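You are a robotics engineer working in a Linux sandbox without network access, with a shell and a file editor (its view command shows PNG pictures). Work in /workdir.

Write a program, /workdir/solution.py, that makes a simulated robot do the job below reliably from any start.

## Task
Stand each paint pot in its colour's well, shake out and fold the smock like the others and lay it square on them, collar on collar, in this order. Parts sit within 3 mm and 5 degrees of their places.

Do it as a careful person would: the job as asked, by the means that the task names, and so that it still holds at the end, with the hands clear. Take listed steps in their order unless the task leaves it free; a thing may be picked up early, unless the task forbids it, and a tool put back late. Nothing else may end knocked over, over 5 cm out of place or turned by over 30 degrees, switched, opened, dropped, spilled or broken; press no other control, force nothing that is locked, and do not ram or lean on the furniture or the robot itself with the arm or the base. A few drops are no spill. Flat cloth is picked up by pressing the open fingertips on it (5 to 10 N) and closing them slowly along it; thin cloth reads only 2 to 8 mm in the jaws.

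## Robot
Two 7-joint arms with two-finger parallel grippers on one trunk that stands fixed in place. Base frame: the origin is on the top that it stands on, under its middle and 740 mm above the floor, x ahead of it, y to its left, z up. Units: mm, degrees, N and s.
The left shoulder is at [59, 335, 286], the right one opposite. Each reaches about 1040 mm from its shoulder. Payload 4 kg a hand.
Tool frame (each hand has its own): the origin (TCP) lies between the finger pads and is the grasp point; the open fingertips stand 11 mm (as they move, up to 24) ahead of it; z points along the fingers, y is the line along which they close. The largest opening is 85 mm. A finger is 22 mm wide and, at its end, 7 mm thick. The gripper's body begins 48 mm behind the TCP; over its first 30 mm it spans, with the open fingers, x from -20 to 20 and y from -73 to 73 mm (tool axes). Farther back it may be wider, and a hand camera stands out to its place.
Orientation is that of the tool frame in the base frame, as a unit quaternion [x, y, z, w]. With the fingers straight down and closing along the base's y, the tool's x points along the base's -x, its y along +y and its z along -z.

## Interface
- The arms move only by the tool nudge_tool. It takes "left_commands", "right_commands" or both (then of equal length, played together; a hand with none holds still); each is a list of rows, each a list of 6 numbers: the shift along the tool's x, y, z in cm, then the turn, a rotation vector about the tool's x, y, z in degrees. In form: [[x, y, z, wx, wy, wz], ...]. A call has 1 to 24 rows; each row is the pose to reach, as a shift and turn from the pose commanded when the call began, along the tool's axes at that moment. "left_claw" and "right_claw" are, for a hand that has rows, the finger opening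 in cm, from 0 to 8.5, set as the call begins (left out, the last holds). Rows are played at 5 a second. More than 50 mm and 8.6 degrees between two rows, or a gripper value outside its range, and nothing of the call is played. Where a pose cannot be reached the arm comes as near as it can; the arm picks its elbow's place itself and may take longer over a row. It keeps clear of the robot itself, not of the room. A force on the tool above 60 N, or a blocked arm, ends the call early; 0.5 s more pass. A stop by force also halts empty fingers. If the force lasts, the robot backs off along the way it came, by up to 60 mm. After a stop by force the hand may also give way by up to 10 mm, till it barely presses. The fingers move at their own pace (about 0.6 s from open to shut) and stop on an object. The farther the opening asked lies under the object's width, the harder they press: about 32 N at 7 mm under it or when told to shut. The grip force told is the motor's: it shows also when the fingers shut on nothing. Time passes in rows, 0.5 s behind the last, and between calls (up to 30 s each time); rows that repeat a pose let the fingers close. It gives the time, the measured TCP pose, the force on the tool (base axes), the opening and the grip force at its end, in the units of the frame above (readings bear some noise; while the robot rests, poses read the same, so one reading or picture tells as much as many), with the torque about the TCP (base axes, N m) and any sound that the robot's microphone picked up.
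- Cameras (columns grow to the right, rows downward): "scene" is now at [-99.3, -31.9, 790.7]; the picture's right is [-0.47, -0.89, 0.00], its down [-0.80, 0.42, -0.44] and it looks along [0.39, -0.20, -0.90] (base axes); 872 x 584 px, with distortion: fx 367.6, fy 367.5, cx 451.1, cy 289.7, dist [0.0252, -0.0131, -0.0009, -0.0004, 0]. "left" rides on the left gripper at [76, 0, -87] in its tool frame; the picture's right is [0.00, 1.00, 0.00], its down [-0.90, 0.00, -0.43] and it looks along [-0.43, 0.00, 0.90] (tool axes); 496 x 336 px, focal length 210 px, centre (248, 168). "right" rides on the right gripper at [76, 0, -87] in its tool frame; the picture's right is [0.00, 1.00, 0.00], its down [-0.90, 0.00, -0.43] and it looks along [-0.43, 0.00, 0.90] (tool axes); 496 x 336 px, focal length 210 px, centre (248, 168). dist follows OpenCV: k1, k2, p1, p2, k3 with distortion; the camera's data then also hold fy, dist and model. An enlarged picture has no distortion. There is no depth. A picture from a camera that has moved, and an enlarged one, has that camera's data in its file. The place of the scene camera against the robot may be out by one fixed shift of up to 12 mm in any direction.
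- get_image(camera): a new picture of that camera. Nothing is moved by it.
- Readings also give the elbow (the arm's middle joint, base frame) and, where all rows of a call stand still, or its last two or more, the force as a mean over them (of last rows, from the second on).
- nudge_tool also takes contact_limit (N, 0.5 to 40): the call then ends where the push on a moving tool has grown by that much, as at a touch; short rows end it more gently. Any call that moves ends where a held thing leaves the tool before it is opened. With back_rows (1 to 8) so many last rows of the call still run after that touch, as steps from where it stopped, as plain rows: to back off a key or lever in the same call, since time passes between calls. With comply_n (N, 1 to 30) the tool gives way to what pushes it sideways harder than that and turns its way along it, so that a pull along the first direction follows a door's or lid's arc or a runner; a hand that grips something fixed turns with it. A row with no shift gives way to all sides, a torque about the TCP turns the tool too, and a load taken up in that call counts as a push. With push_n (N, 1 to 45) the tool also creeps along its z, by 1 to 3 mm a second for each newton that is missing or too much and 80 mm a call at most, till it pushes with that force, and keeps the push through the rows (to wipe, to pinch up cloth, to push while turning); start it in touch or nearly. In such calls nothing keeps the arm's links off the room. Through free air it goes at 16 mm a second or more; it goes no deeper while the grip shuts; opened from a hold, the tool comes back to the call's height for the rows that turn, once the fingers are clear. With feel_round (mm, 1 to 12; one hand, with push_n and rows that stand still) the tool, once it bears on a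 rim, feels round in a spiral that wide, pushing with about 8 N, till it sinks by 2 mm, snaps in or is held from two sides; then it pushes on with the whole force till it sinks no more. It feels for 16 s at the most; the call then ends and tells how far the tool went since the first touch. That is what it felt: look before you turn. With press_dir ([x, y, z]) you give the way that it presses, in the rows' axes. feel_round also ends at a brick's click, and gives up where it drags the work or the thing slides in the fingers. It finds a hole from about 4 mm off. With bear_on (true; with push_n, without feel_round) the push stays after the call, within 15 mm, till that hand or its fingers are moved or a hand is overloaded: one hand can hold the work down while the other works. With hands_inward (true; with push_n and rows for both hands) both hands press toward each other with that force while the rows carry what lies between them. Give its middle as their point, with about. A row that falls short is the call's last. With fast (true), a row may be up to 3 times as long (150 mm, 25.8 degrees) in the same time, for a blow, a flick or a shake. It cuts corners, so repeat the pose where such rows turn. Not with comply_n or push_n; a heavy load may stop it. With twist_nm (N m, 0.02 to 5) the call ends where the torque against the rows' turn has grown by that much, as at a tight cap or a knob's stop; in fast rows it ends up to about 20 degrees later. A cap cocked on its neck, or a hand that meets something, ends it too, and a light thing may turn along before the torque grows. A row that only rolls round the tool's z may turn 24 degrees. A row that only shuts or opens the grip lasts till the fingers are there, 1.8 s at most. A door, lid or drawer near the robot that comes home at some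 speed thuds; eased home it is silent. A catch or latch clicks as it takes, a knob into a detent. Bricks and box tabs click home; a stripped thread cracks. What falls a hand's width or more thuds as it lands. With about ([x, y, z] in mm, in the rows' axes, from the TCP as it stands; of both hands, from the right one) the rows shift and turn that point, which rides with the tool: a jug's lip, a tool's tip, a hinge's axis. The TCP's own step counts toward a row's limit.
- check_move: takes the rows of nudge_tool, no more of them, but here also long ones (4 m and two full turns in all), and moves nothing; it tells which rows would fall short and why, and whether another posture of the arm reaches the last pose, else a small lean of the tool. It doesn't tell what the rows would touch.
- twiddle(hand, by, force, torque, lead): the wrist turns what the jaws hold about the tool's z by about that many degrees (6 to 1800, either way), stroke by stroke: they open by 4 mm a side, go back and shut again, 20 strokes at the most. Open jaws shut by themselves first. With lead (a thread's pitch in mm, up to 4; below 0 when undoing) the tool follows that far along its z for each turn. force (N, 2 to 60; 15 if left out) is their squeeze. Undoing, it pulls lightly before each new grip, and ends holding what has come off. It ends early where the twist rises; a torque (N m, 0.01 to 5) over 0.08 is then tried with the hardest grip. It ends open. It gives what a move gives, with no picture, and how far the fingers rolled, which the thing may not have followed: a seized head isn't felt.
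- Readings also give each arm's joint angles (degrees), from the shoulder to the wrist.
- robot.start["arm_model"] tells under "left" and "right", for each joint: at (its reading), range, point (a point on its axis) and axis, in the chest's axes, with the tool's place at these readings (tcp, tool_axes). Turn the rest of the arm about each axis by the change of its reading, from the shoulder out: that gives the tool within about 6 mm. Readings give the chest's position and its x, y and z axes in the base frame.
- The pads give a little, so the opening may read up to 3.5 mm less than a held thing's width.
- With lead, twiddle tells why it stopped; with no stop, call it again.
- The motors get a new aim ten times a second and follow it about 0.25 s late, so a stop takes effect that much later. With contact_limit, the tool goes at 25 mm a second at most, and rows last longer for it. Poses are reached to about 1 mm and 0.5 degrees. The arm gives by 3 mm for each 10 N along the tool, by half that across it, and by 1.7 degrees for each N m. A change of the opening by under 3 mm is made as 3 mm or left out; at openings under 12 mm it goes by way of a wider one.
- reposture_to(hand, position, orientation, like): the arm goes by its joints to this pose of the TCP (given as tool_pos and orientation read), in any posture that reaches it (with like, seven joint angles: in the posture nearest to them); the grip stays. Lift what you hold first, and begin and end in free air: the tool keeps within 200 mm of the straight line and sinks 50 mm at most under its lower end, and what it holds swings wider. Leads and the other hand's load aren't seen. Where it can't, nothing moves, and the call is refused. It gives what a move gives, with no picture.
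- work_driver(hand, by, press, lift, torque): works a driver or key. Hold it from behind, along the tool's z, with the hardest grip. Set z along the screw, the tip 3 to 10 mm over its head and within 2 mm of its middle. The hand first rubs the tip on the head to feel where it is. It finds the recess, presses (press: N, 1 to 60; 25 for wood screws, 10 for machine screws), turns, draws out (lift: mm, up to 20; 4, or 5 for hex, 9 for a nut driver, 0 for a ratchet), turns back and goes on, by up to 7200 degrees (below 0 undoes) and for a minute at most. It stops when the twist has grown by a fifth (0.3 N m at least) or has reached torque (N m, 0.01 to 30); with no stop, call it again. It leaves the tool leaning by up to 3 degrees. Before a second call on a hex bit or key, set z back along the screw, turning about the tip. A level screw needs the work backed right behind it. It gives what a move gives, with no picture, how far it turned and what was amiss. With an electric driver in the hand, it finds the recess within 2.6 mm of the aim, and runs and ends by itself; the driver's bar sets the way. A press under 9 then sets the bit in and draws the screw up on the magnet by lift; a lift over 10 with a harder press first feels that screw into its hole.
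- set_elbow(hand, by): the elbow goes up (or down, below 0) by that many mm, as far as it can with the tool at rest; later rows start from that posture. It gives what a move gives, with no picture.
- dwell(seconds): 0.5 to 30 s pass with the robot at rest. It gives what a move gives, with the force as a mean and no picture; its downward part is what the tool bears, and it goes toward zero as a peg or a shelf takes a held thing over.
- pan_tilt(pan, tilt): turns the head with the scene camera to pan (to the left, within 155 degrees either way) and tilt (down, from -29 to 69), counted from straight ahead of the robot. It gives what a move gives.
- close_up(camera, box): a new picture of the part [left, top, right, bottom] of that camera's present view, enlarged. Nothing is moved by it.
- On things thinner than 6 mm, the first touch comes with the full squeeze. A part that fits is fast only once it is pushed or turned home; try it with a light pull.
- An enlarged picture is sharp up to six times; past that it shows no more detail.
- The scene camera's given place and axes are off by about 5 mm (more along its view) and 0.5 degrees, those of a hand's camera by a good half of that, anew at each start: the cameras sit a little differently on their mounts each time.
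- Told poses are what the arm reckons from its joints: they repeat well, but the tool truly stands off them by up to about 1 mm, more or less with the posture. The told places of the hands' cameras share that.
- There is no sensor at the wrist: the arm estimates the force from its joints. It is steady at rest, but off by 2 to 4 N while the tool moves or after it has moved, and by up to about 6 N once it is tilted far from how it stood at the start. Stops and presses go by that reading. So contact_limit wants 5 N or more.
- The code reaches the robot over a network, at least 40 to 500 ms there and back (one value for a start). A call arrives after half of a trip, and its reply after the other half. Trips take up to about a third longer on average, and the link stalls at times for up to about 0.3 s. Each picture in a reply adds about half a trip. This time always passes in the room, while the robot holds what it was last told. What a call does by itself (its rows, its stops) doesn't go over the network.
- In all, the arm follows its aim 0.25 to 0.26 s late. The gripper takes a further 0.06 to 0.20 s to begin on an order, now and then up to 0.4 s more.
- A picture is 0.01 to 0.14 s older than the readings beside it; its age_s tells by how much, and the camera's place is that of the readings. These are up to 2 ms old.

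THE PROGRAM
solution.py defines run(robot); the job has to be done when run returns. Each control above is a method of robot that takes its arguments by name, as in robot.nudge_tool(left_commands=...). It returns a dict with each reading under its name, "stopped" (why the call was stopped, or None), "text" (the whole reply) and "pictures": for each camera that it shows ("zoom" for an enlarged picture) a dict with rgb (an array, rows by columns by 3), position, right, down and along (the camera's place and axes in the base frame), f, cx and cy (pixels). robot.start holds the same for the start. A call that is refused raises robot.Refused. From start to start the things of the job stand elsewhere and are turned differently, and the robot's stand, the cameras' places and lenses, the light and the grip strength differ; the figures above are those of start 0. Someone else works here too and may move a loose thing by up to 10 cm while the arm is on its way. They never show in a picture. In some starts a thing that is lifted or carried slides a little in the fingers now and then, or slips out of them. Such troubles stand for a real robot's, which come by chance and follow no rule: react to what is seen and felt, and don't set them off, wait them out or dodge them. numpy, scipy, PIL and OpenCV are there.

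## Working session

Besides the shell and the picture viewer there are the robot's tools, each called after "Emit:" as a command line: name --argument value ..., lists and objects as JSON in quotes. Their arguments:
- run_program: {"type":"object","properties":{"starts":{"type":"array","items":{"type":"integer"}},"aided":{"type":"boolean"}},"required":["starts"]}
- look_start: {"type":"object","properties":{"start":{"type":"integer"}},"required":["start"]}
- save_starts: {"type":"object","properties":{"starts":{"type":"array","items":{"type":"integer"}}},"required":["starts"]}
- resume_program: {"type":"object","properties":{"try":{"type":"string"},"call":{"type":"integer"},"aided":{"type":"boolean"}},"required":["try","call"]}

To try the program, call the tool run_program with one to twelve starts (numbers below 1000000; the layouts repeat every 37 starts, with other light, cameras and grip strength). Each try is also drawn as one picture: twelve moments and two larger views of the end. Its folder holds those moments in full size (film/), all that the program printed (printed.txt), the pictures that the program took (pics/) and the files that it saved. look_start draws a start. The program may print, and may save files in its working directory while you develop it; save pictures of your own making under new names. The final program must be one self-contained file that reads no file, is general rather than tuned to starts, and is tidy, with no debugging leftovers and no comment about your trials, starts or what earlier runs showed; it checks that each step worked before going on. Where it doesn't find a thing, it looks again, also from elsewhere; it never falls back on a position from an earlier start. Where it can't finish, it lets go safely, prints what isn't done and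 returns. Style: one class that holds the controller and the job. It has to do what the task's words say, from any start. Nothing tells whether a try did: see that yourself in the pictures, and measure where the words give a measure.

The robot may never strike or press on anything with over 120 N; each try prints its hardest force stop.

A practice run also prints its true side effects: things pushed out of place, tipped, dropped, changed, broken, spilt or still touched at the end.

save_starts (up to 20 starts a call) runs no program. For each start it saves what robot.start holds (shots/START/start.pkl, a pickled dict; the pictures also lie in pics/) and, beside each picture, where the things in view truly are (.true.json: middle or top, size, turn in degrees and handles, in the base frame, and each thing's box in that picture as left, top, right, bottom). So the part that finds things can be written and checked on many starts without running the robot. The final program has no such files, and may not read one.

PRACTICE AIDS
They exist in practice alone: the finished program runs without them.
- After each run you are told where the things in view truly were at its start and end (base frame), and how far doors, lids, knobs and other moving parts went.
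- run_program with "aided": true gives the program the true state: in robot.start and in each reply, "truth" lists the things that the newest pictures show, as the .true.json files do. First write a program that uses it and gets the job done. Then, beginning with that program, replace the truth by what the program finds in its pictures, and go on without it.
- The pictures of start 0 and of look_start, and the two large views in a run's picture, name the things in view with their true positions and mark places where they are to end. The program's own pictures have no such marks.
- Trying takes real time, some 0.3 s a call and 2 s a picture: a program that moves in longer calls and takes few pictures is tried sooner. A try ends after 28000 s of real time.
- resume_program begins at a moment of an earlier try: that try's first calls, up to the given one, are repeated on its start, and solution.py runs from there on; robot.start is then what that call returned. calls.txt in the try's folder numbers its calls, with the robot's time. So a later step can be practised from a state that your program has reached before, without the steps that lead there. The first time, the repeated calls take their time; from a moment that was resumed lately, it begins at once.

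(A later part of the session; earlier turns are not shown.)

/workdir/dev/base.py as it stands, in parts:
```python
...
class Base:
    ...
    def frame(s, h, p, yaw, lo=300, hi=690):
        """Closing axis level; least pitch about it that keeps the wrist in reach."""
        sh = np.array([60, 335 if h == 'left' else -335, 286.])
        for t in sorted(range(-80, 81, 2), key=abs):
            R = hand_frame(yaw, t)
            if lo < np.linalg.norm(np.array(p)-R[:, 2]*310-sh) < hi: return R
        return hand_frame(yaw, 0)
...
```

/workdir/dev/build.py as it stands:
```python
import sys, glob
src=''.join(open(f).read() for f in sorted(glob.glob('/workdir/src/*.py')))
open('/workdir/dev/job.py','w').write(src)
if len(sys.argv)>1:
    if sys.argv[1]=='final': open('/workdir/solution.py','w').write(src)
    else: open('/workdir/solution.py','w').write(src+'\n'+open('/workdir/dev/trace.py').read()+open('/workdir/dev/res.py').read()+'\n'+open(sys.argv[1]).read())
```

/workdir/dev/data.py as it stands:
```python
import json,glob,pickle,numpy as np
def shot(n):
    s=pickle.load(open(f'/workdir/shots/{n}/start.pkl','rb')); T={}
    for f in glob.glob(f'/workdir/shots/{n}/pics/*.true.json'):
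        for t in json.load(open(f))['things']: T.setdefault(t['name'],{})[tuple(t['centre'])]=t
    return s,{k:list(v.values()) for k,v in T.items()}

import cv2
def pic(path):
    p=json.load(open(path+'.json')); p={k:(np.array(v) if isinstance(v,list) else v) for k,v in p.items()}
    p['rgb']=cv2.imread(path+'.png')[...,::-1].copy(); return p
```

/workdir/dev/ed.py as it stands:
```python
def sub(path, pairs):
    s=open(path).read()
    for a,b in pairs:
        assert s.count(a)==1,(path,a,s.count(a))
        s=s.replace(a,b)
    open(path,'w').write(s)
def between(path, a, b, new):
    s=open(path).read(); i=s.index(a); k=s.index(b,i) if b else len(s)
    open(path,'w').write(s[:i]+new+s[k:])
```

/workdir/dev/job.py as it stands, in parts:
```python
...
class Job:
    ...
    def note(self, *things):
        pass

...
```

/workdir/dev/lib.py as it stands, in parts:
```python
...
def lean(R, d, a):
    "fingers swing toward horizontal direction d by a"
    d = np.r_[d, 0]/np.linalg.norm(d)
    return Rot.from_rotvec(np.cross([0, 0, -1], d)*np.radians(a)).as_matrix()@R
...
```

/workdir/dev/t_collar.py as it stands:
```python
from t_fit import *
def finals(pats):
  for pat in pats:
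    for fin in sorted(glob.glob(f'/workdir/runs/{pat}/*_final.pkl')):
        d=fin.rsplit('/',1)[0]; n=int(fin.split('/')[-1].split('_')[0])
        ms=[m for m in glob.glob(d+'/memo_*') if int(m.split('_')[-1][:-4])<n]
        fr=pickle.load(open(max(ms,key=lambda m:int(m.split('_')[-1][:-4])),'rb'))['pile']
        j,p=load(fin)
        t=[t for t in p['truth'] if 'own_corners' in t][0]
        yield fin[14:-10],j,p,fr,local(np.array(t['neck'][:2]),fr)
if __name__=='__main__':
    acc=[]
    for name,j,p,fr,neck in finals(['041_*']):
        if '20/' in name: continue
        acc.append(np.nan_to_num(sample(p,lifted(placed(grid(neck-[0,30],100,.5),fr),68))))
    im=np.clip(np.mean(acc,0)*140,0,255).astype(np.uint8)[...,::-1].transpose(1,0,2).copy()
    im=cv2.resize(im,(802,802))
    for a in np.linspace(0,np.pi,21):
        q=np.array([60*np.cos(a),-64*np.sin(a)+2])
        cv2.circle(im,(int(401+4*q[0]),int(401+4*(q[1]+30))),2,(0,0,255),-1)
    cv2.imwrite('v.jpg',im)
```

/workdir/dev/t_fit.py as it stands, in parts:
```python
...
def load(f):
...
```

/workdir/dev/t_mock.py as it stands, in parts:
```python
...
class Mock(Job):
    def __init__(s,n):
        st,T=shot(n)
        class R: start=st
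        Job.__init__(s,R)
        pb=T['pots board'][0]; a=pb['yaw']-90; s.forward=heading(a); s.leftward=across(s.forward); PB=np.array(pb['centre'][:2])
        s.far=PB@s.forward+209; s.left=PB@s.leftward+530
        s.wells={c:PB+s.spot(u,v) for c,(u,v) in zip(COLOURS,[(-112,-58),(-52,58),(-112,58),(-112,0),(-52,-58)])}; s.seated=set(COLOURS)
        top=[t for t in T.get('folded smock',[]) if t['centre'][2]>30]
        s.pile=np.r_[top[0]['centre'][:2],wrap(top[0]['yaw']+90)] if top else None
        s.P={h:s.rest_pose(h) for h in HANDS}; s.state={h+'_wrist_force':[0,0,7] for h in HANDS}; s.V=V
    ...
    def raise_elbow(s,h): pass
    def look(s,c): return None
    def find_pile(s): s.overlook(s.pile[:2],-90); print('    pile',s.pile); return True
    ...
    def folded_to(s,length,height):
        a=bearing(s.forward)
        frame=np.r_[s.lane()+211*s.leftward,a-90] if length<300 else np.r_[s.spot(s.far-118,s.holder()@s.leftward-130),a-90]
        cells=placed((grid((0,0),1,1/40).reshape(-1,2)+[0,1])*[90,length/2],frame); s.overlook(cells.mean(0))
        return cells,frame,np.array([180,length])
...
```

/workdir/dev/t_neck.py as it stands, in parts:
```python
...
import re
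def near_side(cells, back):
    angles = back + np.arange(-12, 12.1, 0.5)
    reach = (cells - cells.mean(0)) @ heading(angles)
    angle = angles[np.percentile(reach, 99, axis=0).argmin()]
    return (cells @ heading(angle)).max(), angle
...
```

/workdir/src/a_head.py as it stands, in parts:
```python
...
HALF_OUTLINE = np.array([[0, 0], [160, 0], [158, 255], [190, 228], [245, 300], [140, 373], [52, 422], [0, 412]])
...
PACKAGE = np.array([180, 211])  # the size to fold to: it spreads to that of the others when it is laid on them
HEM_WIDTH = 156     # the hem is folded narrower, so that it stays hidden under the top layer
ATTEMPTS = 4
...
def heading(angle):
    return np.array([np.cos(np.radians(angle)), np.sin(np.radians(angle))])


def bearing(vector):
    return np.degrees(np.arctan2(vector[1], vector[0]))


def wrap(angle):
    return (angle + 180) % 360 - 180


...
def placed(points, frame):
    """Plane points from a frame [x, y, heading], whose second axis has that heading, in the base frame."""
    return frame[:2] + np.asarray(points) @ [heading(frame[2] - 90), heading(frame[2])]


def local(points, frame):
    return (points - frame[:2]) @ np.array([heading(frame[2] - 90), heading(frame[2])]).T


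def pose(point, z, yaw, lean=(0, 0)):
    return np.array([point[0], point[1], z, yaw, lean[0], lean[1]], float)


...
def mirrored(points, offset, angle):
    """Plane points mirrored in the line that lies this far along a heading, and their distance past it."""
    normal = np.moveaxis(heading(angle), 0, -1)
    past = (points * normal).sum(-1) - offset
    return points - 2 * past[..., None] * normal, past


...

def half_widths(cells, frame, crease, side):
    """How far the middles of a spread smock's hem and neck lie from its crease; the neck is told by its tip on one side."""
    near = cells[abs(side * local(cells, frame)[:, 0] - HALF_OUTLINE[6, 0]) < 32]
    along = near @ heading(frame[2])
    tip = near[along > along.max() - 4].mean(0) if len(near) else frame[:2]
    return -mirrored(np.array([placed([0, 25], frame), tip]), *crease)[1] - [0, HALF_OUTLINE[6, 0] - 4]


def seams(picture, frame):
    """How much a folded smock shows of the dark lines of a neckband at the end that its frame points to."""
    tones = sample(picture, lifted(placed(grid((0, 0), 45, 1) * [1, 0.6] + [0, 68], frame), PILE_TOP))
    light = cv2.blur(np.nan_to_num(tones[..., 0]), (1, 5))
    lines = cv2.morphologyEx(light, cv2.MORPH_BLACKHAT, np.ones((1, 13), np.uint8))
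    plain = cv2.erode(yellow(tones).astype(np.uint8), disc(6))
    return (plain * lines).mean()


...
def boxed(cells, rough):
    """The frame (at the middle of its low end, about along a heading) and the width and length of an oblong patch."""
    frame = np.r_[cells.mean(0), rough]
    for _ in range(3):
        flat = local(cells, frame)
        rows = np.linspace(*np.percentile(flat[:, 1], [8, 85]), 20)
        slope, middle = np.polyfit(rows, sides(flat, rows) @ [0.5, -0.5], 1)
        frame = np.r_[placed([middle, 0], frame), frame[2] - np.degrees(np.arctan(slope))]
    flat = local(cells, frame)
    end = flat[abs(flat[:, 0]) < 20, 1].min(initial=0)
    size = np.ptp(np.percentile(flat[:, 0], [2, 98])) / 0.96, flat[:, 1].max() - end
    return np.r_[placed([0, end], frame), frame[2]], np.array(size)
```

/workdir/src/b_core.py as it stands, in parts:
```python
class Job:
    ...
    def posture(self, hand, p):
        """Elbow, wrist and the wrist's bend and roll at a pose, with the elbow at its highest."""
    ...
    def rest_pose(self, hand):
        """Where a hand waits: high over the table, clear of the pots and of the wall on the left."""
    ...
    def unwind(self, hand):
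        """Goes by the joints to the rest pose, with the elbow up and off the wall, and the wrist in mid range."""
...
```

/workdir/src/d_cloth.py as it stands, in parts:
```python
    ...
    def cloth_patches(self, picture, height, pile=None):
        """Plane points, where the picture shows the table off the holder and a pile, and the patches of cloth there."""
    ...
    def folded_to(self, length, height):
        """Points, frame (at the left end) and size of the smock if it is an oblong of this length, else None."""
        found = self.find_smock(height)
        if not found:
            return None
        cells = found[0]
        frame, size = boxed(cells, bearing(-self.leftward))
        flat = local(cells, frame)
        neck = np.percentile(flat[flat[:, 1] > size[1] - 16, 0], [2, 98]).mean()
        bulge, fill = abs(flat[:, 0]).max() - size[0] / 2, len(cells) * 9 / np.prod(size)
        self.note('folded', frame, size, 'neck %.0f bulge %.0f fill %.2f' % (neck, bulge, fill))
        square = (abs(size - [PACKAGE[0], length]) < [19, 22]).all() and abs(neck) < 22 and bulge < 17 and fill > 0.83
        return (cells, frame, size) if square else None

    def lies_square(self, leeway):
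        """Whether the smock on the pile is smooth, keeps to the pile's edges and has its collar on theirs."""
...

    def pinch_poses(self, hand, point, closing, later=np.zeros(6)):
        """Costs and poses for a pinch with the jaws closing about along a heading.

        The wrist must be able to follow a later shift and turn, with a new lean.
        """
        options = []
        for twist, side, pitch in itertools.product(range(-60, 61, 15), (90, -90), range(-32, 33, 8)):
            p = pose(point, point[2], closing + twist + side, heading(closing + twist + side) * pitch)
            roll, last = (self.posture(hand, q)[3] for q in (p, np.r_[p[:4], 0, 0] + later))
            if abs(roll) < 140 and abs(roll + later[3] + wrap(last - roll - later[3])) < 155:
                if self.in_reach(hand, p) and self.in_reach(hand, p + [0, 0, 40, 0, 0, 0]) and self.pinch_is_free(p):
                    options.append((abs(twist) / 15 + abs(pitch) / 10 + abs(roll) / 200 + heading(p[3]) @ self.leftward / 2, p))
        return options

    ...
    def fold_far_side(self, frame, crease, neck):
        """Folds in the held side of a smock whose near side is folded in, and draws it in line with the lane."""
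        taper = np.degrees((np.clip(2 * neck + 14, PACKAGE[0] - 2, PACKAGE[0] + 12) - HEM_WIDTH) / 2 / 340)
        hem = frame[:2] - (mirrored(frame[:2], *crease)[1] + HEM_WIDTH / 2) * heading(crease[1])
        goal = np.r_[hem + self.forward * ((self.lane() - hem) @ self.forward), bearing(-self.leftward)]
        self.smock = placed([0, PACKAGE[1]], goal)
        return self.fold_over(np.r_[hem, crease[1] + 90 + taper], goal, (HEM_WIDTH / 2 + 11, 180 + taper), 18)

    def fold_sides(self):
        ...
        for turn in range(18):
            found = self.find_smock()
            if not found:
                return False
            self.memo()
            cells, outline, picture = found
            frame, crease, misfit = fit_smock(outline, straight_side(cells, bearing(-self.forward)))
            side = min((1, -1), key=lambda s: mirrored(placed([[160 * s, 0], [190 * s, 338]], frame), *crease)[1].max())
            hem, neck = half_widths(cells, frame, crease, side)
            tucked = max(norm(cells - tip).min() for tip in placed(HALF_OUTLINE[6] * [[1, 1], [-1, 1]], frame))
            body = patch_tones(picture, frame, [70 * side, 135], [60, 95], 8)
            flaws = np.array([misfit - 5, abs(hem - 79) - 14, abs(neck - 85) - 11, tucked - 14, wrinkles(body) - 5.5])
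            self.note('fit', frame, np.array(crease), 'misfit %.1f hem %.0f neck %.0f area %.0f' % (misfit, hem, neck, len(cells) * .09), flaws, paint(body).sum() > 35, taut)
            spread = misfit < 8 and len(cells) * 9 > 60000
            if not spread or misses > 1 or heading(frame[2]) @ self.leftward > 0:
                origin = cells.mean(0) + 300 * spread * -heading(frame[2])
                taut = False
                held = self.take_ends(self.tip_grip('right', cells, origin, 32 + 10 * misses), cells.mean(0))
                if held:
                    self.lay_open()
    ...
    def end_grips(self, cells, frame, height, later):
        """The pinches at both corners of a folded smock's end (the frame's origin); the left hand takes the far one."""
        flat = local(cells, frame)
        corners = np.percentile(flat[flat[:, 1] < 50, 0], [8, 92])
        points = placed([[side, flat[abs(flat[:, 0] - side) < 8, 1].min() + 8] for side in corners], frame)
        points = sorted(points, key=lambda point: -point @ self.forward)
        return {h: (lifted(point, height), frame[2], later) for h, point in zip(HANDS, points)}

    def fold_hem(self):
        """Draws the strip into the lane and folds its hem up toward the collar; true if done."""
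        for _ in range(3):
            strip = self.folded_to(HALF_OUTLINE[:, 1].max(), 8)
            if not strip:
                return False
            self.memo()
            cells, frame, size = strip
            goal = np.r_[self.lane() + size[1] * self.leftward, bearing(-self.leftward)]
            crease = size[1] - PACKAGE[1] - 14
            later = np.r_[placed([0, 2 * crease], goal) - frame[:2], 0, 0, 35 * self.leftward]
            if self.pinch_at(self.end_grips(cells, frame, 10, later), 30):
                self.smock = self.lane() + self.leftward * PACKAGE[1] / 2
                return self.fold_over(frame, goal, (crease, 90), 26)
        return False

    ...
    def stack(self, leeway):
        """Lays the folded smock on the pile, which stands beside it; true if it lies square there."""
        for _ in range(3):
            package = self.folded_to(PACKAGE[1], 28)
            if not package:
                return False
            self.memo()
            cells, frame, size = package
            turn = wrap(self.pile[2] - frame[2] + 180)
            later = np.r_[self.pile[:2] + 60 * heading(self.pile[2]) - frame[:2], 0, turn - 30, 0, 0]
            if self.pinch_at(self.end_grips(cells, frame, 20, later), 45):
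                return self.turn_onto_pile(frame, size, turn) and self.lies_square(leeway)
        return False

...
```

```bash
cd /workdir/dev && python - <<'E'
from ed import *
sub('t_mock.py',[("    def look(s,c)","    def unwind(s,h): s.P[h]=s.rest_pose(h)\n    def look(s,c)"),
("PB@s.leftward+530","PB@s.leftward+514"),
("*[90,length/2],frame); s.overlook","*[90,length/2]*([.87,1] if length>300 else 1),frame); s.overlook")])
E
time python t_mock.py all 2>&1 | grep -v "^    pile" | head -120; python t_mock.py 22 v | head -40
```

```text
start 1 holder [282.  15.] pile [ 384. -702. -175.]
  ! n 25 gap 30 l [528. -73.  26.  -0.  -9.  11.] roll 3..42 slack 4 r [394. -73.  26.   5.  13.  46.] roll -66..1 slack 4
start 2 holder [282.  15.] pile [ 408. -708. -176.]
  ! n 25 gap 30 l [528. -74.  26.  -0.  -9.  11.] roll 3..42 slack 4 r [394. -74.  26.   5.  13.  46.] roll -66..1 slack 4
start 3 holder [282.  15.] pile [ 404. -736. -173.]
  ! n 25 gap 30 l [528. -74.  26.  -0.  -9.  11.] roll 3..42 slack 4 r [394. -74.  26.   5.  13.  46.] roll -66..1 slack 4
start 4 holder [232. -35.] pile [ 329. -824. -179.]
start 5 holder [282.  15.] pile [ 406. -733. -165.]
  ! n 25 gap 30 l [528. -73.  26.  -0.  -9.  11.] roll 3..42 slack 4 r [394. -73.  26.   5.  13.  46.] roll -66..1 slack 4
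start 6 holder [189.  68.] pile [ 751. -326. -147.]
start 7 holder [282. 165.] pile [ 398. -591. -164.]
  ! n 25 gap 30 l [528. -74.  26.  -0.  -9.  11.] roll 3..42 slack 4 r [394. -74.  26.   5.  13.  46.] roll -66..1 slack 4
start 8 holder [182. -85.] pile [ 309. -815. -166.]
start 11 holder [182.  15.] pile [ 297. -730. -180.]
  ! n 32 gap 38 l [ 428. -147.   26.    0.   -8.    5.] roll 13..51 slack 3 r [ 294. -147.   26.    3.    1.   61.] roll -73..29 slack -28
start 12 holder [282. 115.] pile [ 394. -645. -175.]
  ! n 25 gap 30 l [528. -73.  26.  -0.  -9.  11.] roll 3..42 slack 4 r [394. -73.  26.   5.  13.  46.] roll -66..1 slack 4
start 13 holder [182.  65.] pile [ 306. -709. -175.]
  ! n 32 gap 38 l [ 428. -147.   26.    0.   -8.    5.] roll 13..51 slack 3 r [ 294. -147.   26.    3.    1.   61.] roll -73..29 slack -28
start 14 holder [282.  15.] pile [ 387. -671.  177.]
  ! n 25 gap 30 l [528. -74.  26.  -0.  -9.  11.] roll 3..42 slack 4 r [394. -74.  26.   5.  13.  46.] roll -66..1 slack 4
start 15 holder [232. -35.] pile [ 372. -779. -177.]
start 16 holder [282. 115.] pile [ 393. -628.  170.]
  ! n 25 gap 30 l [528. -73.  26.  -0.  -9.  11.] roll 3..42 slack 4 r [394. -73.  26.   5.  13.  46.] roll -66..1 slack 4
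start 17 holder [282.  15.] pile [ 379. -759.  179.]
  ! n 25 gap 30 l [528. -73.  26.  -0.  -9.  11.] roll 3..42 slack 4 r [394. -73.  26.   5.  13.  46.] roll -66..1 slack 4
start 18 holder [282. -85.] pile [ 394. -787. -177.]
  ! n 18 gap 45 l [528. 305.  35.  -0.  -3.  14.] roll 12..51 slack 27 r [ 394.  305.   35. -119.    4.   18.] roll -179..-123 slack 2
  ! n 24 gap 42 l [528. -73.  26.   2.   3.  24.] roll 12..52 slack 4 r [ 394.  -73.   26. -118.    5.   37.] roll -180..-129 slack 44
start 19 holder [282.  15.] pile [ 401. -730. -163.]
  ! n 25 gap 30 l [528. -74.  26.  -0.  -9.  11.] roll 3..42 slack 4 r [394. -74.  26.   5.  13.  46.] roll -66..1 slack 4
start 20 holder [182. 165.] pile [ 299. -530.  178.]
  ! n 9 gap 27 l [428. 231.  35.  -0. -10.  -0.] roll 13..30 slack 117 r [294. 231.  35.  -0.  10.   0.] roll -73..-63 slack 2
  ! n 32 gap 34 l [ 428. -147.   26.    0.   -8.    5.] roll 14..51 slack 3 r [ 294. -147.   26.    3.    1.   61.] roll -74..29 slack -28
start 21 holder [282.  15.] pile [ 394. -740.  176.]
  ! n 25 gap 30 l [528. -73.  26.  -0.  -9.  11.] roll 3..42 slack 4 r [394. -73.  26.   5.  13.  46.] roll -66..1 slack 4
start 22 holder [182. -85.] pile [ 300. -748.  174.]
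start 24 holder [189.  68.] pile [ 816. -389. -138.]
start 25 holder [282.  15.] pile [ 382. -746. -176.]
  ! n 25 gap 30 l [528. -73.  26.  -0.  -9.  11.] roll 3..42 slack 4 r [394. -73.  26.   5.  13.  46.] roll -66..1 slack 4
start 26 holder [282.  15.] pile [ 406. -770.  178.]
  ! n 25 gap 30 l [528. -74.  26.  -0.  -9.  11.] roll 3..42 slack 4 r [394. -74.  26.   5.  13.  46.] roll -66..1 slack 4
start 27 holder [282.  15.] pile [ 391. -665. -176.]
  ! n 25 gap 30 l [528. -73.  26.  -0.  -9.  11.] roll 3..42 slack 4 r [394. -73.  26.   5.  13.  46.] roll -66..1 slack 4
start 29 holder [282. 115.] pile [ 405. -655. -176.]
  ! n 25 gap 30 l [528. -74.  26.  -0.  -9.  11.] roll 3..42 slack 4 r [394. -74.  26.   5.  13.  46.] roll -66..1 slack 4
start 30 holder [182. 115.] pile [ 308. -632.  173.]
  ! n 32 gap 38 l [ 428. -147.   26.    0.   -8.    5.] roll 13..51 slack 3 r [ 294. -147.   26.    3.    1.   61.] roll -73..29 slack -28
start 31 holder [282. -85.] pile [ 401. -807. -179.]
  ! n 18 gap 45 l [528. 304.  35.  -0.  -3.  14.] roll 12..51 slack 27 r [ 394.  304.   35. -119.    4.   18.] roll -179..-123 slack 2
  ! n 24 gap 42 l [528. -74.  26.   2.   3.  24.] roll 12..52 slack 4 r [ 394.  -74.   26. -118.    5.   37.] roll -180..-129 slack 44
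start 34 holder [282. -85.] pile [ 400. -798.  166.]
  ! n 18 gap 45 l [528. 304.  35.  -0.  -3.  14.] roll 12..51 slack 27 r [ 394.  304.   35. -119.    4.   18.] roll -179..-123 slack 2
  ! n 24 gap 42 l [528. -74.  26.   2.   3.  24.] roll 12..52 slack 4 r [ 394.  -74.   26. -118.    5.   37.] roll -180..-129 slack 44
start 35 holder [182.  65.] pile [ 282. -634. -180.]
  ! n 32 gap 38 l [ 428. -147.   26.    0.   -8.    5.] roll 13..51 slack 3 r [ 294. -147.   26.    3.    1.   61.] roll -73..29 slack -28
start 36 holder [232. -35.] pile [ 355. -761.  175.]
start 22 holder [182. -85.] pile [ 300. -748.  174.]
    n 4 gap 550 r [ 335. -426.  443.   -0.    5.    0.] roll 6..21 slack 38
    pinch {'left': array([ 428., -223.,   10.,    0.,   -8.,   -0.]), 'right': array([ 294., -223.,   10.,  -60.,    8.,  -14.])}
    n 19 gap 45 l [ 428. -223.   32.    0.   -8.    0.] roll 3..53 slack 4 r [ 294. -223.   32.  -60.    8.  -14.] roll -105..21 slack 6
    n 3 gap 46 l [ 428. -223.   10.   -0.   -8.    0.] roll 53..53 slack 11 r [ 294. -223.   10.  -60.    8.  -14.] roll -105..-105 slack 1
    n 16 gap 44 l [428. 231.  35.  -0.  -4.   2.] roll 16..52 slack 29 r [294. 231.  35. -60.   5.   3.] roll -129..-108 slack 20
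    n 25 gap 44 l [ 428. -147.   26.   -0.   -6.   16.] roll 17..55 slack 4 r [ 294. -147.   26.  -62.   -7.   35.] roll -129..-60 slack 4
    n 6 gap 42 l [ 428. -187.  136.    0.   -1.    8.] roll 55..56 slack 1 r [ 294. -187.  136.  -62.   -6.   35.] roll -57..-51 slack 5
    n 12 gap 267 r [335. -78. 443.   0.   5.   0.] roll -51..-46 slack 34
    n 15 gap 312 r [ 300. -722.  443.  -90.    0.   -5.] roll -47..-27 slack 25
    pile [ 300. -748.  174.]
    n 9 gap 564 r [ 286. -883.  130.  -96.    1.    8.] roll -32..-26 slack 31
    n 5 gap 564 r [ 286. -883.   21.  -96.    1.    8.] roll -26..-26 slack 48
    n 4 gap 564 r [ 286. -883.   -9.  -96.    1.    8.] roll -26..-26 slack 64
    n 28 gap 564 r [ 340. -471.   -9.  -90.   -0.    8.] roll -56..-27 slack 71
    n 6 gap 564 r [ 340. -501.  170.  -90.   -0.    8.] roll -54..-52 slack 80
    n 8 gap 490 r [ 340. -324.  443.  -90.    0.   -5.] roll -97..-52 slack 23
    pile [ 340. -350. -180.]
    n 12 gap 267 r [335. -78. 443.  -0.   5.   0.] roll -93..-46 slack 23
    pinch {'left': array([438.,  20.,  20.,   0., -24.,  -0.]), 'right': array([284.,  20.,  20.,   0.,   0.,   0.])}
    n 13 gap 47 l [438.  20.  42.  -0. -24.   0.] roll 3..31 slack 72 r [284.  20.  42.   0.   0.   0.] roll -57..-46 slack 34
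    n 3 gap 47 l [438.  20.  20.  -0. -24.   0.] roll 31..31 slack 103 r [284.  20.  20.   0.   0.   0.] roll -57..-57 slack 153
    n 25 gap 44 l [ 190. -272.  305.   60.    5.  -22.] roll 33..138 slack 4 r [ 190. -428.  305.   60.   -6.    5.] roll -63..97 slack 2
    n 16 gap 45 l [ 412. -272.   71.   60.   28.    1.] roll 128..138 slack 3 r [ 412. -428.   71.   58.   19.    7.] roll 87..97 slack 0
    n 6 gap 45 l [ 452. -272.  181.   60.   28.    1.] roll 128..130 slack 19 r [ 452. -428.  181.   58.   19.    7.] roll 84..86 slack 43
    n 21 gap 490 r [ 340. -324.  443.  -90.    0.   -5.] roll -97..84 slack 23
    n 25 gap 354 r [ 340. -214.  130.   90.    0.   -8.] roll -91..60 slack 29
    n 5 gap 364 r [ 340. -214.   21.   90.    0.   -8.] roll 60..60 slack 62
    n 4 gap 372 r [ 340. -214.   -9.   90.    0.   -8.] roll 60..60 slack 58
    n 28 gap 389 r [ 313. -628.   -9.   84.   -1.   -8.] roll 62..128 slack 23
    n 6 gap 564 r [ 316. -598.  170.   84.   -1.   -8.] roll 124..126 slack 85
    n 25 gap 564 r [ 300. -722.  443.  -90.    0.   -5.] roll -33..124 slack 25
    pile [ 300. -748.  174.]
real	1m26.694s
user	1m24.474s
sys	0m0.188s
```

```bash
cd /workdir/dev && python - <<'E'
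from ed import *
sub('../src/d_cloth.py',[("""        corners = np.percentile(flat[flat[:, 1] < 50, 0], [8, 92])
""","""        edges = np.percentile(flat[flat[:, 1] < 40, 0], [3, 97])
        corners = edges.mean() + np.clip(np.ptp(edges) / 2 - 4, 66, 72) * np.array([-1, 1])
"""),("flat[abs(flat[:, 0] - side) < 8, 1].min() + 8]","flat[abs(flat[:, 0] - side) < 8, 1].min(initial=20) + 8]")])
sub('../src/a_head.py',[("HEM_WIDTH = 156 ","HEM_WIDTH = 158 ")])
E
cd ..; python dev/build.py; cd dev; python t_mock.py 1,4,6,8,9,11,12,18,20,22,30,34 2>&1 | grep -v "^    pile" | head -120; python t_mock.py 34 v | head -12;  python t_mock.py 11 v | head -12
```

```text
start 1 holder [282.  15.] pile [ 384. -702. -175.]
start 4 holder [232. -35.] pile [ 329. -824. -179.]
start 6 holder [189.  68.] pile [ 751. -326. -147.]
start 8 holder [182. -85.] pile [ 309. -815. -166.]
start 11 holder [182.  15.] pile [ 297. -730. -180.]
  ! n 13 gap 30 l [431. 231.  35.  -0.  -9.  -0.] roll 13..41 slack 35 r [291. 231.  35.  -0.   9.   0.] roll -72..-51 slack 5
  ! n 30 gap 34 l [ 431. -147.   26.   -2.  -20.    3.] roll 14..49 slack 4 r [ 291. -147.   26.    0.   -5.   52.] roll -73..18 slack -12
start 12 holder [282. 115.] pile [ 394. -645. -175.]
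start 18 holder [282. -85.] pile [ 394. -787. -177.]
  ! n 18 gap 45 l [531. 305.  35.  -0.  -2.  15.] roll 12..51 slack 25 r [ 391.  305.   35. -119.    4.   17.] roll -180..-131 slack 27
  ! n 24 gap 43 l [531. -73.  26.   2.   5.  24.] roll 12..53 slack 4 r [ 391.  -73.   26. -119.    4.   36.] roll -180..-130 slack 48
start 20 holder [182. 165.] pile [ 299. -530.  178.]
  ! n 9 gap 30 l [431. 231.  35.   0.  -9.  -0.] roll 13..28 slack 82 r [291. 231.  35.   0.   9.   0.] roll -72..-58 slack 5
  ! n 29 gap 34 l [ 431. -147.   26.   -1.  -14.    4.] roll 14..49 slack 4 r [ 291. -147.   26.    1.   -3.   56.] roll -73..22 slack -15
start 22 holder [182. -85.] pile [ 300. -748.  174.]
start 30 holder [182. 115.] pile [ 308. -632.  173.]
  ! n 10 gap 30 l [431. 231.  35.  -0.  -9.  -0.] roll 13..32 slack 59 r [291. 231.  35.  -0.   9.   0.] roll -72..-54 slack 5
  ! n 30 gap 34 l [ 431. -147.   26.   -2.  -20.    3.] roll 14..49 slack 4 r [ 291. -147.   26.    0.   -5.   52.] roll -73..18 slack -12
start 34 holder [282. -85.] pile [ 400. -798.  166.]
  ! n 18 gap 45 l [531. 304.  35.  -0.  -2.  15.] roll 12..51 slack 25 r [ 391.  304.   35. -119.    4.   17.] roll -180..-131 slack 27
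  ! n 24 gap 43 l [531. -74.  26.   2.   5.  24.] roll 12..53 slack 4 r [ 391.  -74.   26. -119.    4.   36.] roll -180..-130 slack 48
start 34 holder [282. -85.] pile [ 400. -798.  166.]
    n 4 gap 564 r [ 435. -426.  443.    0.    5.    0.] roll 4..16 slack 38
    pinch {'left': array([ 531., -223.,   10.,    0.,    8.,    0.]), 'right': array([ 391., -223.,   10., -120.,    8.,   14.])}
    n 23 gap 44 l [ 531. -223.   32.   -0.    8.    0.] roll 3..53 slack 3 r [ 391. -223.   32. -120.    8.   14.] roll -125..16 slack 26
    n 3 gap 49 l [ 531. -223.   10.   -0.    8.    0.] roll 52..52 slack 4 r [ 391. -223.   10. -120.    8.   14.] roll -125..-125 slack 21
  ! n 18 gap 45 l [531. 304.  35.  -0.  -2.  15.] roll 12..51 slack 25 r [ 391.  304.   35. -119.    4.   17.] roll -180..-131 slack 27
  ! n 24 gap 43 l [531. -74.  26.   2.   5.  24.] roll 12..53 slack 4 r [ 391.  -74.   26. -119.    4.   36.] roll -180..-130 slack 48
    n 6 gap 45 l [ 531. -114.  136.    4.    9.   16.] roll 54..56 slack 4 r [ 391. -114.  136. -118.    5.   37.] roll -127..-121 slack 37
    n 19 gap 177 r [435.  -4. 443.   0.   5.   0.] roll -121..-43 slack 13
    n 18 gap 221 r [ 391. -759.  441.  -90.    1.   -7.] roll -46..-35 slack 1
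    pile [ 400. -798.  166.]
    n 9 gap 564 r [ 367. -930.  130. -104.    0.    0.] roll -41..-39 slack 8
start 11 holder [182.  15.] pile [ 297. -730. -180.]
    n 5 gap 553 r [ 335. -326.  443.    0.    5.    0.] roll -1..1 slack 38
    pinch {'left': array([ 431., -123.,   10.,    0.,  -24.,   -0.]), 'right': array([ 291., -123.,   10.,    0.,    8.,    0.])}
    n 16 gap 55 l [ 431. -123.   32.    0.  -24.    0.] roll 0..42 slack 9 r [ 291. -123.   32.    0.    8.    0.] roll -48..-1 slack 19
    n 3 gap 55 l [ 431. -123.   10.    0.  -24.    0.] roll 42..42 slack 23 r [ 291. -123.   10.    0.    8.    0.] roll -48..-48 slack 14
  ! n 13 gap 30 l [431. 231.  35.  -0.  -9.  -0.] roll 13..41 slack 35 r [291. 231.  35.  -0.   9.   0.] roll -72..-51 slack 5
  ! n 30 gap 34 l [ 431. -147.   26.   -2.  -20.    3.] roll 14..49 slack 4 r [ 291. -147.   26.    0.   -5.   52.] roll -73..18 slack -12
    n 6 gap 44 l [ 431. -187.  136.   -3.  -15.   -3.] roll 44..45 slack 0 r [ 291. -187.  136.    0.   -5.   52.] roll 21..26 slack 8
    n 13 gap 78 l [480. 319. 330.  -2.   0.   0.] roll 0..43 slack 30
    n 10 gap 305 r [335. -78. 443.  -0.   5.   0.] roll -46..26 slack 26
    n 15 gap 345 r [ 297. -704.  443.  -90.    0.   -5.] roll -47..-28 slack 28
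    pile [ 297. -730. -180.]
```

```bash
cd /workdir/runs && for s in 11 20 1 9; do echo == $s; awk '/NOTE folded/{c++} c==1' 041_start$s/log.txt | grep -A32 "NOTE pinch" | grep -v "^\[.*get_image" | cut -c1-200 | awk '/NOTE pinch/ || /SHORT/ || /n=(1[0-9]|2[0-9]|[5-9]) /' | head -12; done
```

```text
== 11
NOTE pinch {'left': array([ 434.5, -138.4,   10. ,    0. ,  -24. ,   -0. ]), 'right': array([ 299.5, -117.4,   10. ,    0. ,    8. ,    0. ])}
      L n=17 [ 435.5 -137.9   32.4   -0.1  -24.1    0. ] w=29.5 F=[-0.1, -0.4, -0.8] q=[47, 70, 18, 39, -31, 93, -34]
      R n=17 [ 299.3 -116.1   32.5   -0.3    7.9    0.2] w=29.9 F=[3.0, 0.4, -0.9] q=[43, 27, -5, 135, 33, 15, -80]
      L n=14 [419.6 237.9  32.3   0.3  -6.7   3.1] w=3.2 F=[0.1, -0.5, 0.5] q=[34, 37, 27, 113, -21, 42, 6]
      R n=14 [290.7 259.   33.7   0.1   7.   -2.3] w=2.2 F=[2.1, -0.9, -1.3] q=[67, 58, -12, 60, 19, 64, -82]
      L n=24 [ 421.7 -101.7   75.5   -4.3  -21.4   12.3] w=3.2 F=[0.3, -1.2, -0.9] q=[51, 68, 21, 36, -24, 103, -35]
      R n=24 [ 291.9 -117.6   81.3    2.7    7.8    9.8] w=1.4 F=[-0.2, 0.7, -0.1] q=[24, 16, -19, 139, 14, 13, -53]
      L n=10 [ 422.4 -149.8   26.6    1.4   -1.8    6.7] w=3.2 F=[-0.2, 0.0, -1.1] q=[65, 60, 26, 59, -21, 71, -43]
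      R n=10 [ 290.  -173.1   25.9    0.5   -2.5   52.2] w=1.4 F=[0.5, -0.2, -0.4] q=[-60, 72, -51, 139, 17, 11, 7]
      L n=6 [ 422.1 -190.   136.4    1.4   -1.8    6.7] w=29.9 F=[0.5, -0.1, -1.0] q=[64, 60, 29, 39, -21, 92, -48]
      R n=6 [ 290.2 -213.5  135.4    0.6   -2.4   51.8] w=29.5 F=[-0.7, 0.5, -1.0] q=[-77, 59, -72, 135, 8, 35, 4]
== 20
NOTE pinch {'left': array([427.3,  31.3,  10. ,   0. ,  -8. ,  -0. ]), 'right': array([286.3,  31.3,  10. ,   0. ,  16. ,   0. ])}
      L n=15 [428.1  31.3  33.    0.2  -7.8   0.1] w=30.5 F=[0.9, -0.5, 0.2] q=[55, 47, 32, 93, -32, 57, -10]
      R n=15 [285.4  32.   32.8   0.1  15.9  -0.1] w=30.5 F=[0.4, 0.4, 0.1] q=[66, 35, -5, 117, 40, 28, -105]
      L n=9 [425.3 243.9  32.7  -0.5 -15.4  -0.5] w=1.6 F=[1.0, -1.6, -0.7] q=[31, 44, 32, 104, -28, 57, 16]
      R n=9 [289.  245.1  33.6  -0.7   9.1   7.1] w=1.9 F=[-0.6, -1.5, -0.4] q=[63, 51, -16, 79, 28, 45, -92]
      L n=24 [ 427.5 -122.2   70.1   -3.4  -24.5    4.2] w=1.6 F=[0.5, -0.1, 1.8] q=[50, 68, 24, 37, -33, 100, -32]
      R n=24 [ 287.9 -123.    69.5    1.2    3.7   12. ] w=1.9 F=[-0.9, -1.3, 0.6] q=[8, 21, -31, 139, 16, 13, -51]
      L n=10 [ 426.  -163.5   24.7    1.    -5.4    3.4] w=1.6 F=[1.7, -1.1, 2.2] q=[65, 63, 32, 56, -31, 75, -37]
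      R n=10 [ 288.4 -164.8   25.5    2.4    0.2   59.1] w=1.9 F=[-1.3, 0.3, 1.5] q=[-68, 83, -54, 138, 37, 14, -3]
      L n=6 [ 425.9 -204.   135.5    1.    -5.3    3.6] w=29.7 F=[0.9, -0.8, 0.5] q=[62, 62, 32, 34, -29, 95, -46]
      R n=6 [ 288.1 -206.1  136.     2.4    0.3   58.8] w=30.0 F=[-1.9, 0.5, 0.6] q=[-81, 72, -76, 137, 20, 34, -4]
      L n=14 [479.8 358.8 329.4   4.1  -0.2  -0.2] w=85.3 F=[2.1, -1.1, -1.0] q=[30, 18, 50, 82, -14, 87, 14]
== 1
NOTE pinch {'left': array([ 538.9, -122. ,   10. ,   -3.7,    0. ,   -0. ]), 'right': array([ 400. , -112.8,   10. , -183.7,   24. ,   -1.5])}
      L n=24 [ 536.8 -101.5  138.3   -3.2   -0.2    0.1] w=29.9 F=[0.1, 1.5, 1.0] q=[51, 54, 23, 50, -19, 80, -30]
      R n=24 [ 400.6 -122.9  142.8  168.9   23.1   -1.7] w=29.6 F=[-0.8, 0.3, 0.4] q=[5, 22, -52, 126, 60, 43, 70]
      L n=15 [521.9 307.9  32.6  -3.8  -2.   -0.2] w=2.3 F=[1.6, -0.4, 0.2] q=[15, 41, 19, 100, -18, 44, 18]
      R n=15 [384.6 316.4  34.1 176.    5.5   6.6] w=1.6 F=[-0.6, 0.5, -0.7] q=[50, 72, -53, 44, 56, 72, 91]
      L n=24 [497.8 -76.1  38.9  -2.7   4.2  25.8] w=2.3 F=[0.7, 0.2, 0.7] q=[61, 70, 26, 41, -4, 89, -44]
      R n=24 [363.5 -69.2  38.5 177.5   5.7  34.8] w=1.6 F=[-0.4, 1.1, -1.4] q=[-2, 39, -21, 137, 65, -21, 98]
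      L n=6 [ 494.1 -129.1  136.6   -0.8    8.5   17.9] w=30.4 F=[0.7, -0.8, -1.5] q=[62, 62, 26, 36, -5, 92, -47]
      R n=6 [ 357.7 -123.3  135.1  177.9    8.4   36.6] w=29.6 F=[0.2, 1.0, -0.9] q=[-18, 19, -24, 138, 111, -30, 57]
      L n=13 [475.4 380.4 330.1   6.8  -0.2  -0.2] w=84.8 F=[1.1, 0.2, -0.1] q=[21, 16, 39, 82, -10, 86, 11]
== 9
NOTE pinch {'left': array([530.8,  78.1,  10. ,   0.9,   0. ,   0. ]), 'right': array([ 395.4,   84.1,   10. , -194.1,   15.5,   -3.9])}
      L n=24 [531.1  77.7 129.4   0.9  -0.1   0.2] w=30.4 F=[-1.0, 0.3, 0.6] q=[44, 40, 28, 82, -20, 63, -14]
      R n=24 [395.9  83.2 129.  166.   15.7  -3.9] w=30.0 F=[0.1, 1.2, 2.2] q=[71, 36, 17, 90, 7, 50, 104]
      L n=10 [523.7 316.4  33.6   1.3  -1.9  -0. ] w=3.2 F=[0.9, -0.4, 0.1] q=[16, 42, 23, 100, -22, 45, 16]
      R n=10 [390.7 322.1  31.1 166.1   6.1   4.9] w=2.4 F=[0.6, -1.4, 0.4] q=[66, 67, 7, 39, -3, 67, 103]
      L n=24 [529.2 -57.6  51.3   1.9   2.4  23.4] w=3.2 F=[-2.2, 0.4, -0.6] q=[57, 69, 30, 39, -9, 90, -42]
      R n=24 [397.8 -67.7  55.9 166.9   3.4  34.9] w=2.4 F=[-0.9, -0.8, 2.1] q=[-20, 46, -47, 128, -15, 4, 169]
      L n=6 [ 533.5 -123.2  136.5    4.4    9.8   13.8] w=30.4 F=[-1.6, 0.2, -0.5] q=[60, 61, 30, 38, -9, 87, -48]
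```

```bash
cd /workdir/dev && python - <<'E'
from ed import *
D='../src/d_cloth.py'
sub(D,[("closing, later=np.zeros(6)):","closing, later=(np.zeros(6),)):"),
("The wrist must be able to follow a later shift and turn, with a new lean.","The wrist must be able to follow some later shifts and turns, each with its lean."),
("""            roll, last = (self.posture(hand, q)[3] for q in (p, np.r_[p[:4], 0, 0] + later))
            if abs(roll) < 140 and abs(roll + later[3] + wrap(last - roll - later[3])) < 155:
""","""            roll = self.posture(hand, p)[3]
            rolls = [roll + q[3] + wrap(self.posture(hand, np.r_[p[:4], 0, 0] + q)[3] - roll - q[3]) for q in later]
            if abs(roll) < 140 and np.abs(rolls).max() < 155:
"""),
("""            later = np.r_[placed([0, 2 * crease], goal) - frame[:2], 0, 0, 35 * self.leftward]
""","""            later = [pose(placed([0, along], goal) - frame[:2], 0, 0, lean * self.leftward) for along, lean in ((0, 0), (2 * crease, 35))]
"""),
("later = np.r_[self.pile[:2] + 60 * heading(self.pile[2]) - frame[:2], 0, turn - 30, 0, 0]","later = [pose(placed([0, 60], self.pile) - frame[:2], 0, turn - 30)]"),
])
E
cd ..; python dev/build.py; cd dev; python t_mock.py 1,4,6,8,9,12,18,22,24,34 2>&1 | grep -v "^    pile" | head -120; python t_mock.py 34 v | head -12; sed -i 's/^def near_side/def long_sides(c): return straight_side(c,-180)\ndef near_side/' t_neck.py; cat > t_new.py <<'E'
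from t_collar import *
np.set_printoptions(precision=1)
for name,j,p,fr,neck in finals(['041_*','040_*']):
    j.pile=fr; j.overlook=lambda *a:p; out=[]; j.note=lambda *a:out.append(a)
    print(name.ljust(16),j.lies_square(0),*out[0][2:])
for d in sorted(glob.glob('/workdir/runs/041_*')):
    fin=glob.glob(d+'/*_final.pkl')
    if not fin: continue
    n=min(int(f.split('/')[-1].split('_')[0]) for f in fin)
    sm=[f for f in sorted(glob.glob(d+'/*_smock.pkl')) if int(f.split('/')[-1].split('_')[0])<n]
    out=[]
    for f,L,z in ((sm[-3],422,8),(sm[-1],211,28)):
        j,p=load(f); points,known,patches=j.cloth_patches(p,z,p['pile']); j.find_smock=lambda h:(points[patches[0]],); j.note=lambda *a:out.extend([round(wrap(a[1][2]-bearing(-j.leftward)),1),*a[2:]])
        out.append(j.folded_to(L,z) is not None)
    print(d[14:].ljust(12),*out)
E
python t_new.py
```

```text
start 1 holder [282.  15.] pile [ 384. -702. -175.]
start 4 holder [232. -35.] pile [ 329. -824. -179.]
start 6 holder [189.  68.] pile [ 751. -326. -147.]
start 8 holder [182. -85.] pile [ 309. -815. -166.]
start 12 holder [282. 115.] pile [ 394. -645. -175.]
start 18 holder [282. -85.] pile [ 394. -787. -177.]
start 22 holder [182. -85.] pile [ 300. -748.  174.]
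start 24 holder [189.  68.] pile [ 816. -389. -138.]
start 34 holder [282. -85.] pile [ 400. -798.  166.]
start 34 holder [282. -85.] pile [ 400. -798.  166.]
    n 4 gap 564 r [ 435. -426.  443.    0.    5.    0.] roll 4..16 slack 38
    pinch {'left': array([ 531., -223.,   10.,  -15.,    8.,   -2.]), 'right': array([ 391., -223.,   10., -210.,   21.,  -12.])}
    n 27 gap 43 l [ 531. -223.   32.  -15.    8.   -2.] roll 3..37 slack 6 r [ 391. -223.   32.  150.   21.  -12.] roll 16..111 slack 12
    n 3 gap 45 l [ 531. -223.   10.  -15.    8.   -2.] roll 37..37 slack 13 r [ 391. -223.   10.  150.   21.  -12.] roll 111..111 slack 9
    n 18 gap 45 l [531. 304.  35. -15.  -2.  15.] roll -3..35 slack 33 r [391. 304.  35. 151.   4.  17.] roll 90..107 slack 28
    n 24 gap 43 l [531. -74.  26. -13.   5.  24.] roll -3..38 slack 4 r [391. -74.  26. 151.   4.  36.] roll 90..140 slack 48
    n 6 gap 45 l [ 531. -114.  136.  -11.    9.   16.] roll 39..41 slack 4 r [ 391. -114.  136.  152.    5.   37.] roll 143..149 slack 37
    n 23 gap 177 r [435.  -4. 443.   0.   5.   0.] roll -43..149 slack 13
    n 18 gap 221 r [ 391. -759.  441.  -90.    1.   -7.] roll -46..-35 slack 1
    pile [ 400. -798.  166.]
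    n 9 gap 564 r [ 367. -930.  130. -104.    0.    0.] roll -41..-39 slack 8
041_start1/265   False neck [ 24. 105.] 7.8 [ -9.1  -8.    3.  -19.   -7.6]
041_start11/368  True neck [-12. 113.] 6.4 [-13.5  -5.   -9.  -15.   -6.1]
041_start19/303  True neck [ 14. 103.] 5.5 [ -9.3  -6.5  -7.  -17.   -8. ]
041_start20/287  False neck [ -6. 103.] 3.9 [ 25.6  13.  -15.  -17.   15.8]
041_start20/445  False neck [ 56. 111.] 4.2 [  1.   -2.   35.  -17.   -6.9]
041_start22/325  False neck [ 16. 129.] 5.2 [ 4.6 -5.  -5.   1.  -7.5]
041_start24/290  True neck [-20. 113.] 7.0 [ -1.5  -2.5  -1.  -15.  -11. ]
041_start28/312  True neck [ 16. 101.] 3.6 [ -6.9  -8.9  -5.  -15.   -8.9]
041_start34/456  True neck [-16. 103.] 5.1 [ -9.6  -5.   -5.  -17.  -10.4]
041_start4/426   True neck [ 16. 115.] 4.2 [ -2.8  -2.   -5.  -13.   -3.4]
041_start8/287   False neck [22. 95.] 6.6 [-6.9 -5.   1.  -9.   1.8]
041_start9/265   True neck [ -2. 109.] 6.1 [-15.5  -5.  -19.  -19.   -8.3]
040_start1/266   False neck [-20.  99.] 7.2 [  5.5  -2.   -1.  -13.   -8.7]
040_start19/301  True neck [ -8. 103.] 6.7 [ -5.4  -8.  -13.  -17.  -10. ]
040_start22/364  False neck [-10.  53.] 0.6 [ 12.    4.  -11.   33.   -1.6]
040_start24/1154 False neck [-16. 103.] 5.2 [  2.1  -6.   -5.  -17.   -6.9]
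040_start24/287  False neck [-32.  93.] 6.5 [ 6.  -7.5 11.  -7.  -9.6]
040_start24/692  False neck [-16.  97.] 5.4 [  5.5  -2.7  -5.  -11.   -9.1]
040_start24/943  False neck [ 12. 101.] 2.2 [  5.2  -7.3  -9.  -15.   -9. ]
040_start34/297  False neck [  8. 105.] 4.6 [  6.   -5.  -13.  -19.  -10.3]
040_start34/540  False neck [  8. 103.] 4.3 [  4.9  -8.  -13.  -17.   -6.1]
040_start9/1031  False neck [  8. 105.] 5.8 [ 10.7  -1.8 -13.  -19.  -10.1]
040_start9/273   False neck [  2. 109.] 6.1 [  3.5  -8.  -19.  -19.  -10.1]
040_start9/763   False neck [ 22. 111.] 7.3 [  6.9   4.    1.  -17.  -10.5]
041_start1   -1.1 [176.3 428.4] neck -8 bulge 12 fill 0.98 True 0.1 [187.4 218.9] neck -19 bulge -0 fill 0.93 True
041_start11  -0.1 [174.9 434.9] neck -3 bulge 2 fill 0.96 True -2.1 [173.5 212.5] neck 6 bulge 3 fill 0.95 True
041_start19  1.2 [179.2 430.6] neck -3 bulge 3 fill 0.99 True 0.6 [185.2 218.3] neck -0 bulge 4 fill 0.94 True
041_start20  0.1 [165.7 432.1] neck -6 bulge 3 fill 0.99 True -0.1 [168.4 218.9] neck 2 bulge 1 fill 0.95 True
041_start22  0.6 [181.6 438.6] neck -10 bulge 2 fill 0.97 True 0.4 [184.7 213.4] neck 6 bulge 2 fill 0.97 True
041_start24  2.3 [178.3 432.4] neck -8 bulge 2 fill 0.97 True -0.2 [190.3 210.3] neck -7 bulge 5 fill 0.94 True
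041_start28  0.2 [182.5 428.7] neck -5 bulge 4 fill 0.97 True 0.3 [185.1 206.1] neck 4 bulge 5 fill 0.95 True
041_start34  2.1 [174.9 429.7] neck -44 bulge 4 fill 0.97 False 1.6 [191.7 218.2] neck -0 bulge 5 fill 0.92 True
041_start4   -1.1 [179.1 434.3] neck 2 bulge 3 fill 0.98 True -0.1 [181.1 213.1] neck 9 bulge -0 fill 0.95 True
041_start8   -0.3 [181.1 437.8] neck -3 bulge 2 fill 0.98 True -0.9 [183.  220.7] neck 10 bulge 1 fill 0.93 True
041_start9   0.7 [175.9 433.1] neck -12 bulge 1 fill 0.97 True -0.9 [175.7 203.8] neck -5 bulge 2 fill 0.98 True
```

```bash
cd /workdir/dev && python - <<'E'
from ed import *
A='../src/a_head.py'; D='../src/d_cloth.py'
between(A,"def half_widths","def seams(",'''def neck_middle(cells, frame, side):
    """The middle of the neck of a smock that lies along a frame, told by the neck's tip on one side."""
    flat = local(cells, frame) * [side, 1] - [HALF_OUTLINE[6, 0], 0]
    flat = flat[abs(flat[:, 0]) < 32]
    return placed(flat[flat[:, 1] > flat[:, 1].max() - 4].mean(0) * [side, 1], frame) if len(flat) else frame[:2] + np.nan


''')
sub(D,[("            hem, neck = half_widths(cells, frame, crease, side)\n",
"            hem, neck = -mirrored(np.array([placed([0, 25], frame), neck_middle(cells, frame, side)]), *crease)[1]\n"),
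("abs(neck - 85) - 11","abs(neck - 81) - 11"),("2 * neck + 14","2 * neck + 22"),
("""        flat = local(cells, frame)
        neck = np.percentile(flat[flat[:, 1] > size[1] - 16, 0], [2, 98]).mean()
        bulge, fill = abs(flat[:, 0]).max() - size[0] / 2, len(cells) * 9 / np.prod(size)
        self.note('folded', frame, size, 'neck %.0f bulge %.0f fill %.2f' % (neck, bulge, fill))
""","""        bulge, fill = abs(local(cells, frame)[:, 0]).max() - size[0] / 2, len(cells) * 9 / np.prod(size)
        self.note('folded', frame, size, 'neck %.0f bulge %.0f fill %.2f' % (local(neck_middle(cells, frame, -1), frame)[0], bulge, fill))
"""),
(" and abs(neck) < 22 and bulge"," and bulge"),
("""            cells, frame, size = strip
""","""            cells, frame, size = strip
            if not abs(local(neck_middle(cells, frame, -1), frame)[0]) < 20:
                return False
"""),
])
E
cd ..; python dev/build.py; cd dev; python t_new.py | tail -11; python t_flaps.py '041_*' | cut -c1-90
```

```text
041_start1   -1.1 [176.3 428.4] neck 2 bulge 12 fill 0.98 True 0.1 [187.4 218.9] neck -13 bulge -0 fill 0.93 True
041_start11  -0.1 [174.9 434.9] neck 7 bulge 2 fill 0.96 True -2.1 [173.5 212.5] neck 1 bulge 3 fill 0.95 True
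041_start19  1.2 [179.2 430.6] neck 3 bulge 3 fill 0.99 True 0.6 [185.2 218.3] neck -6 bulge 4 fill 0.94 True
041_start20  0.1 [165.7 432.1] neck -5 bulge 3 fill 0.99 True -0.1 [168.4 218.9] neck 3 bulge 1 fill 0.95 True
041_start22  0.6 [181.6 438.6] neck 17 bulge 2 fill 0.97 True 0.4 [184.7 213.4] neck 5 bulge 2 fill 0.97 True
041_start24  2.3 [178.3 432.4] neck -0 bulge 2 fill 0.97 True -0.2 [190.3 210.3] neck 4 bulge 5 fill 0.94 True
041_start28  0.2 [182.5 428.7] neck 3 bulge 4 fill 0.97 True 0.3 [185.1 206.1] neck -3 bulge 5 fill 0.95 True
041_start34  2.1 [174.9 429.7] neck 2 bulge 4 fill 0.97 True 1.6 [191.7 218.2] neck 16 bulge 5 fill 0.92 True
041_start4   -1.1 [179.1 434.3] neck 10 bulge 3 fill 0.98 True -0.1 [181.1 213.1] neck 2 bulge -0 fill 0.95 True
041_start8   -0.3 [181.1 437.8] neck 7 bulge 2 fill 0.98 True -0.9 [183.  220.7] neck -2 bulge 1 fill 0.93 True
041_start9   0.7 [175.9 433.1] neck 7 bulge 1 fill 0.97 True -0.9 [175.7 203.8] neck 9 bulge 2 fill 0.98 True
041_start1/265   | flap  45 neck  90 | flaps n  42 f  74 w 171 177 186 neck n 102 f  83 | 
041_start11/368  | flap  33 neck  81 | flaps n  35 f  73 w 171 177 165 neck n  81 f  84 | 
041_start19/303  | flap  50 neck  88 | flaps n  52 f  67 w 171 178 181 neck n  92 f  88 | 
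041_start20/287  | flap  50 neck  90 | flaps n  48 f  64 w 171 165 156 neck n  89 f  67 | 
041_start20/445  | flap  56 neck 105 | flaps n  56 f  54 w 180 171 168 neck n 109 f  59 | 
041_start22/325  | flap  44 neck  79 | flaps n  43 f  75 w 174 183 180 neck n  80 f 100 | 
041_start24/290  | flap  53 neck  80 | flaps n  58 f  66 w 174 179 177 neck n  88 f  89 | 
041_start28/312  | flap  39 neck  91 | flaps n  40 f  67 w 172 183 185 neck n  97 f  87 | 
041_start34/456  | flap  47 neck  93 | flaps n  49 f  51 w 175 171 178 neck n  91 f  86 | 
041_start4/426   | flap  60 neck  81 | flaps n  61 f  63 w 174 183 177 neck n  83 f  94 | 
041_start8/287   | flap  53 neck  84 | flaps n  54 f  74 w 180 183 177 neck n  87 f  90 | 
041_start9/265   | flap  46 neck  86 | flaps n  46 f  62 w 168 174 174 neck n  87 f  87 | 
```

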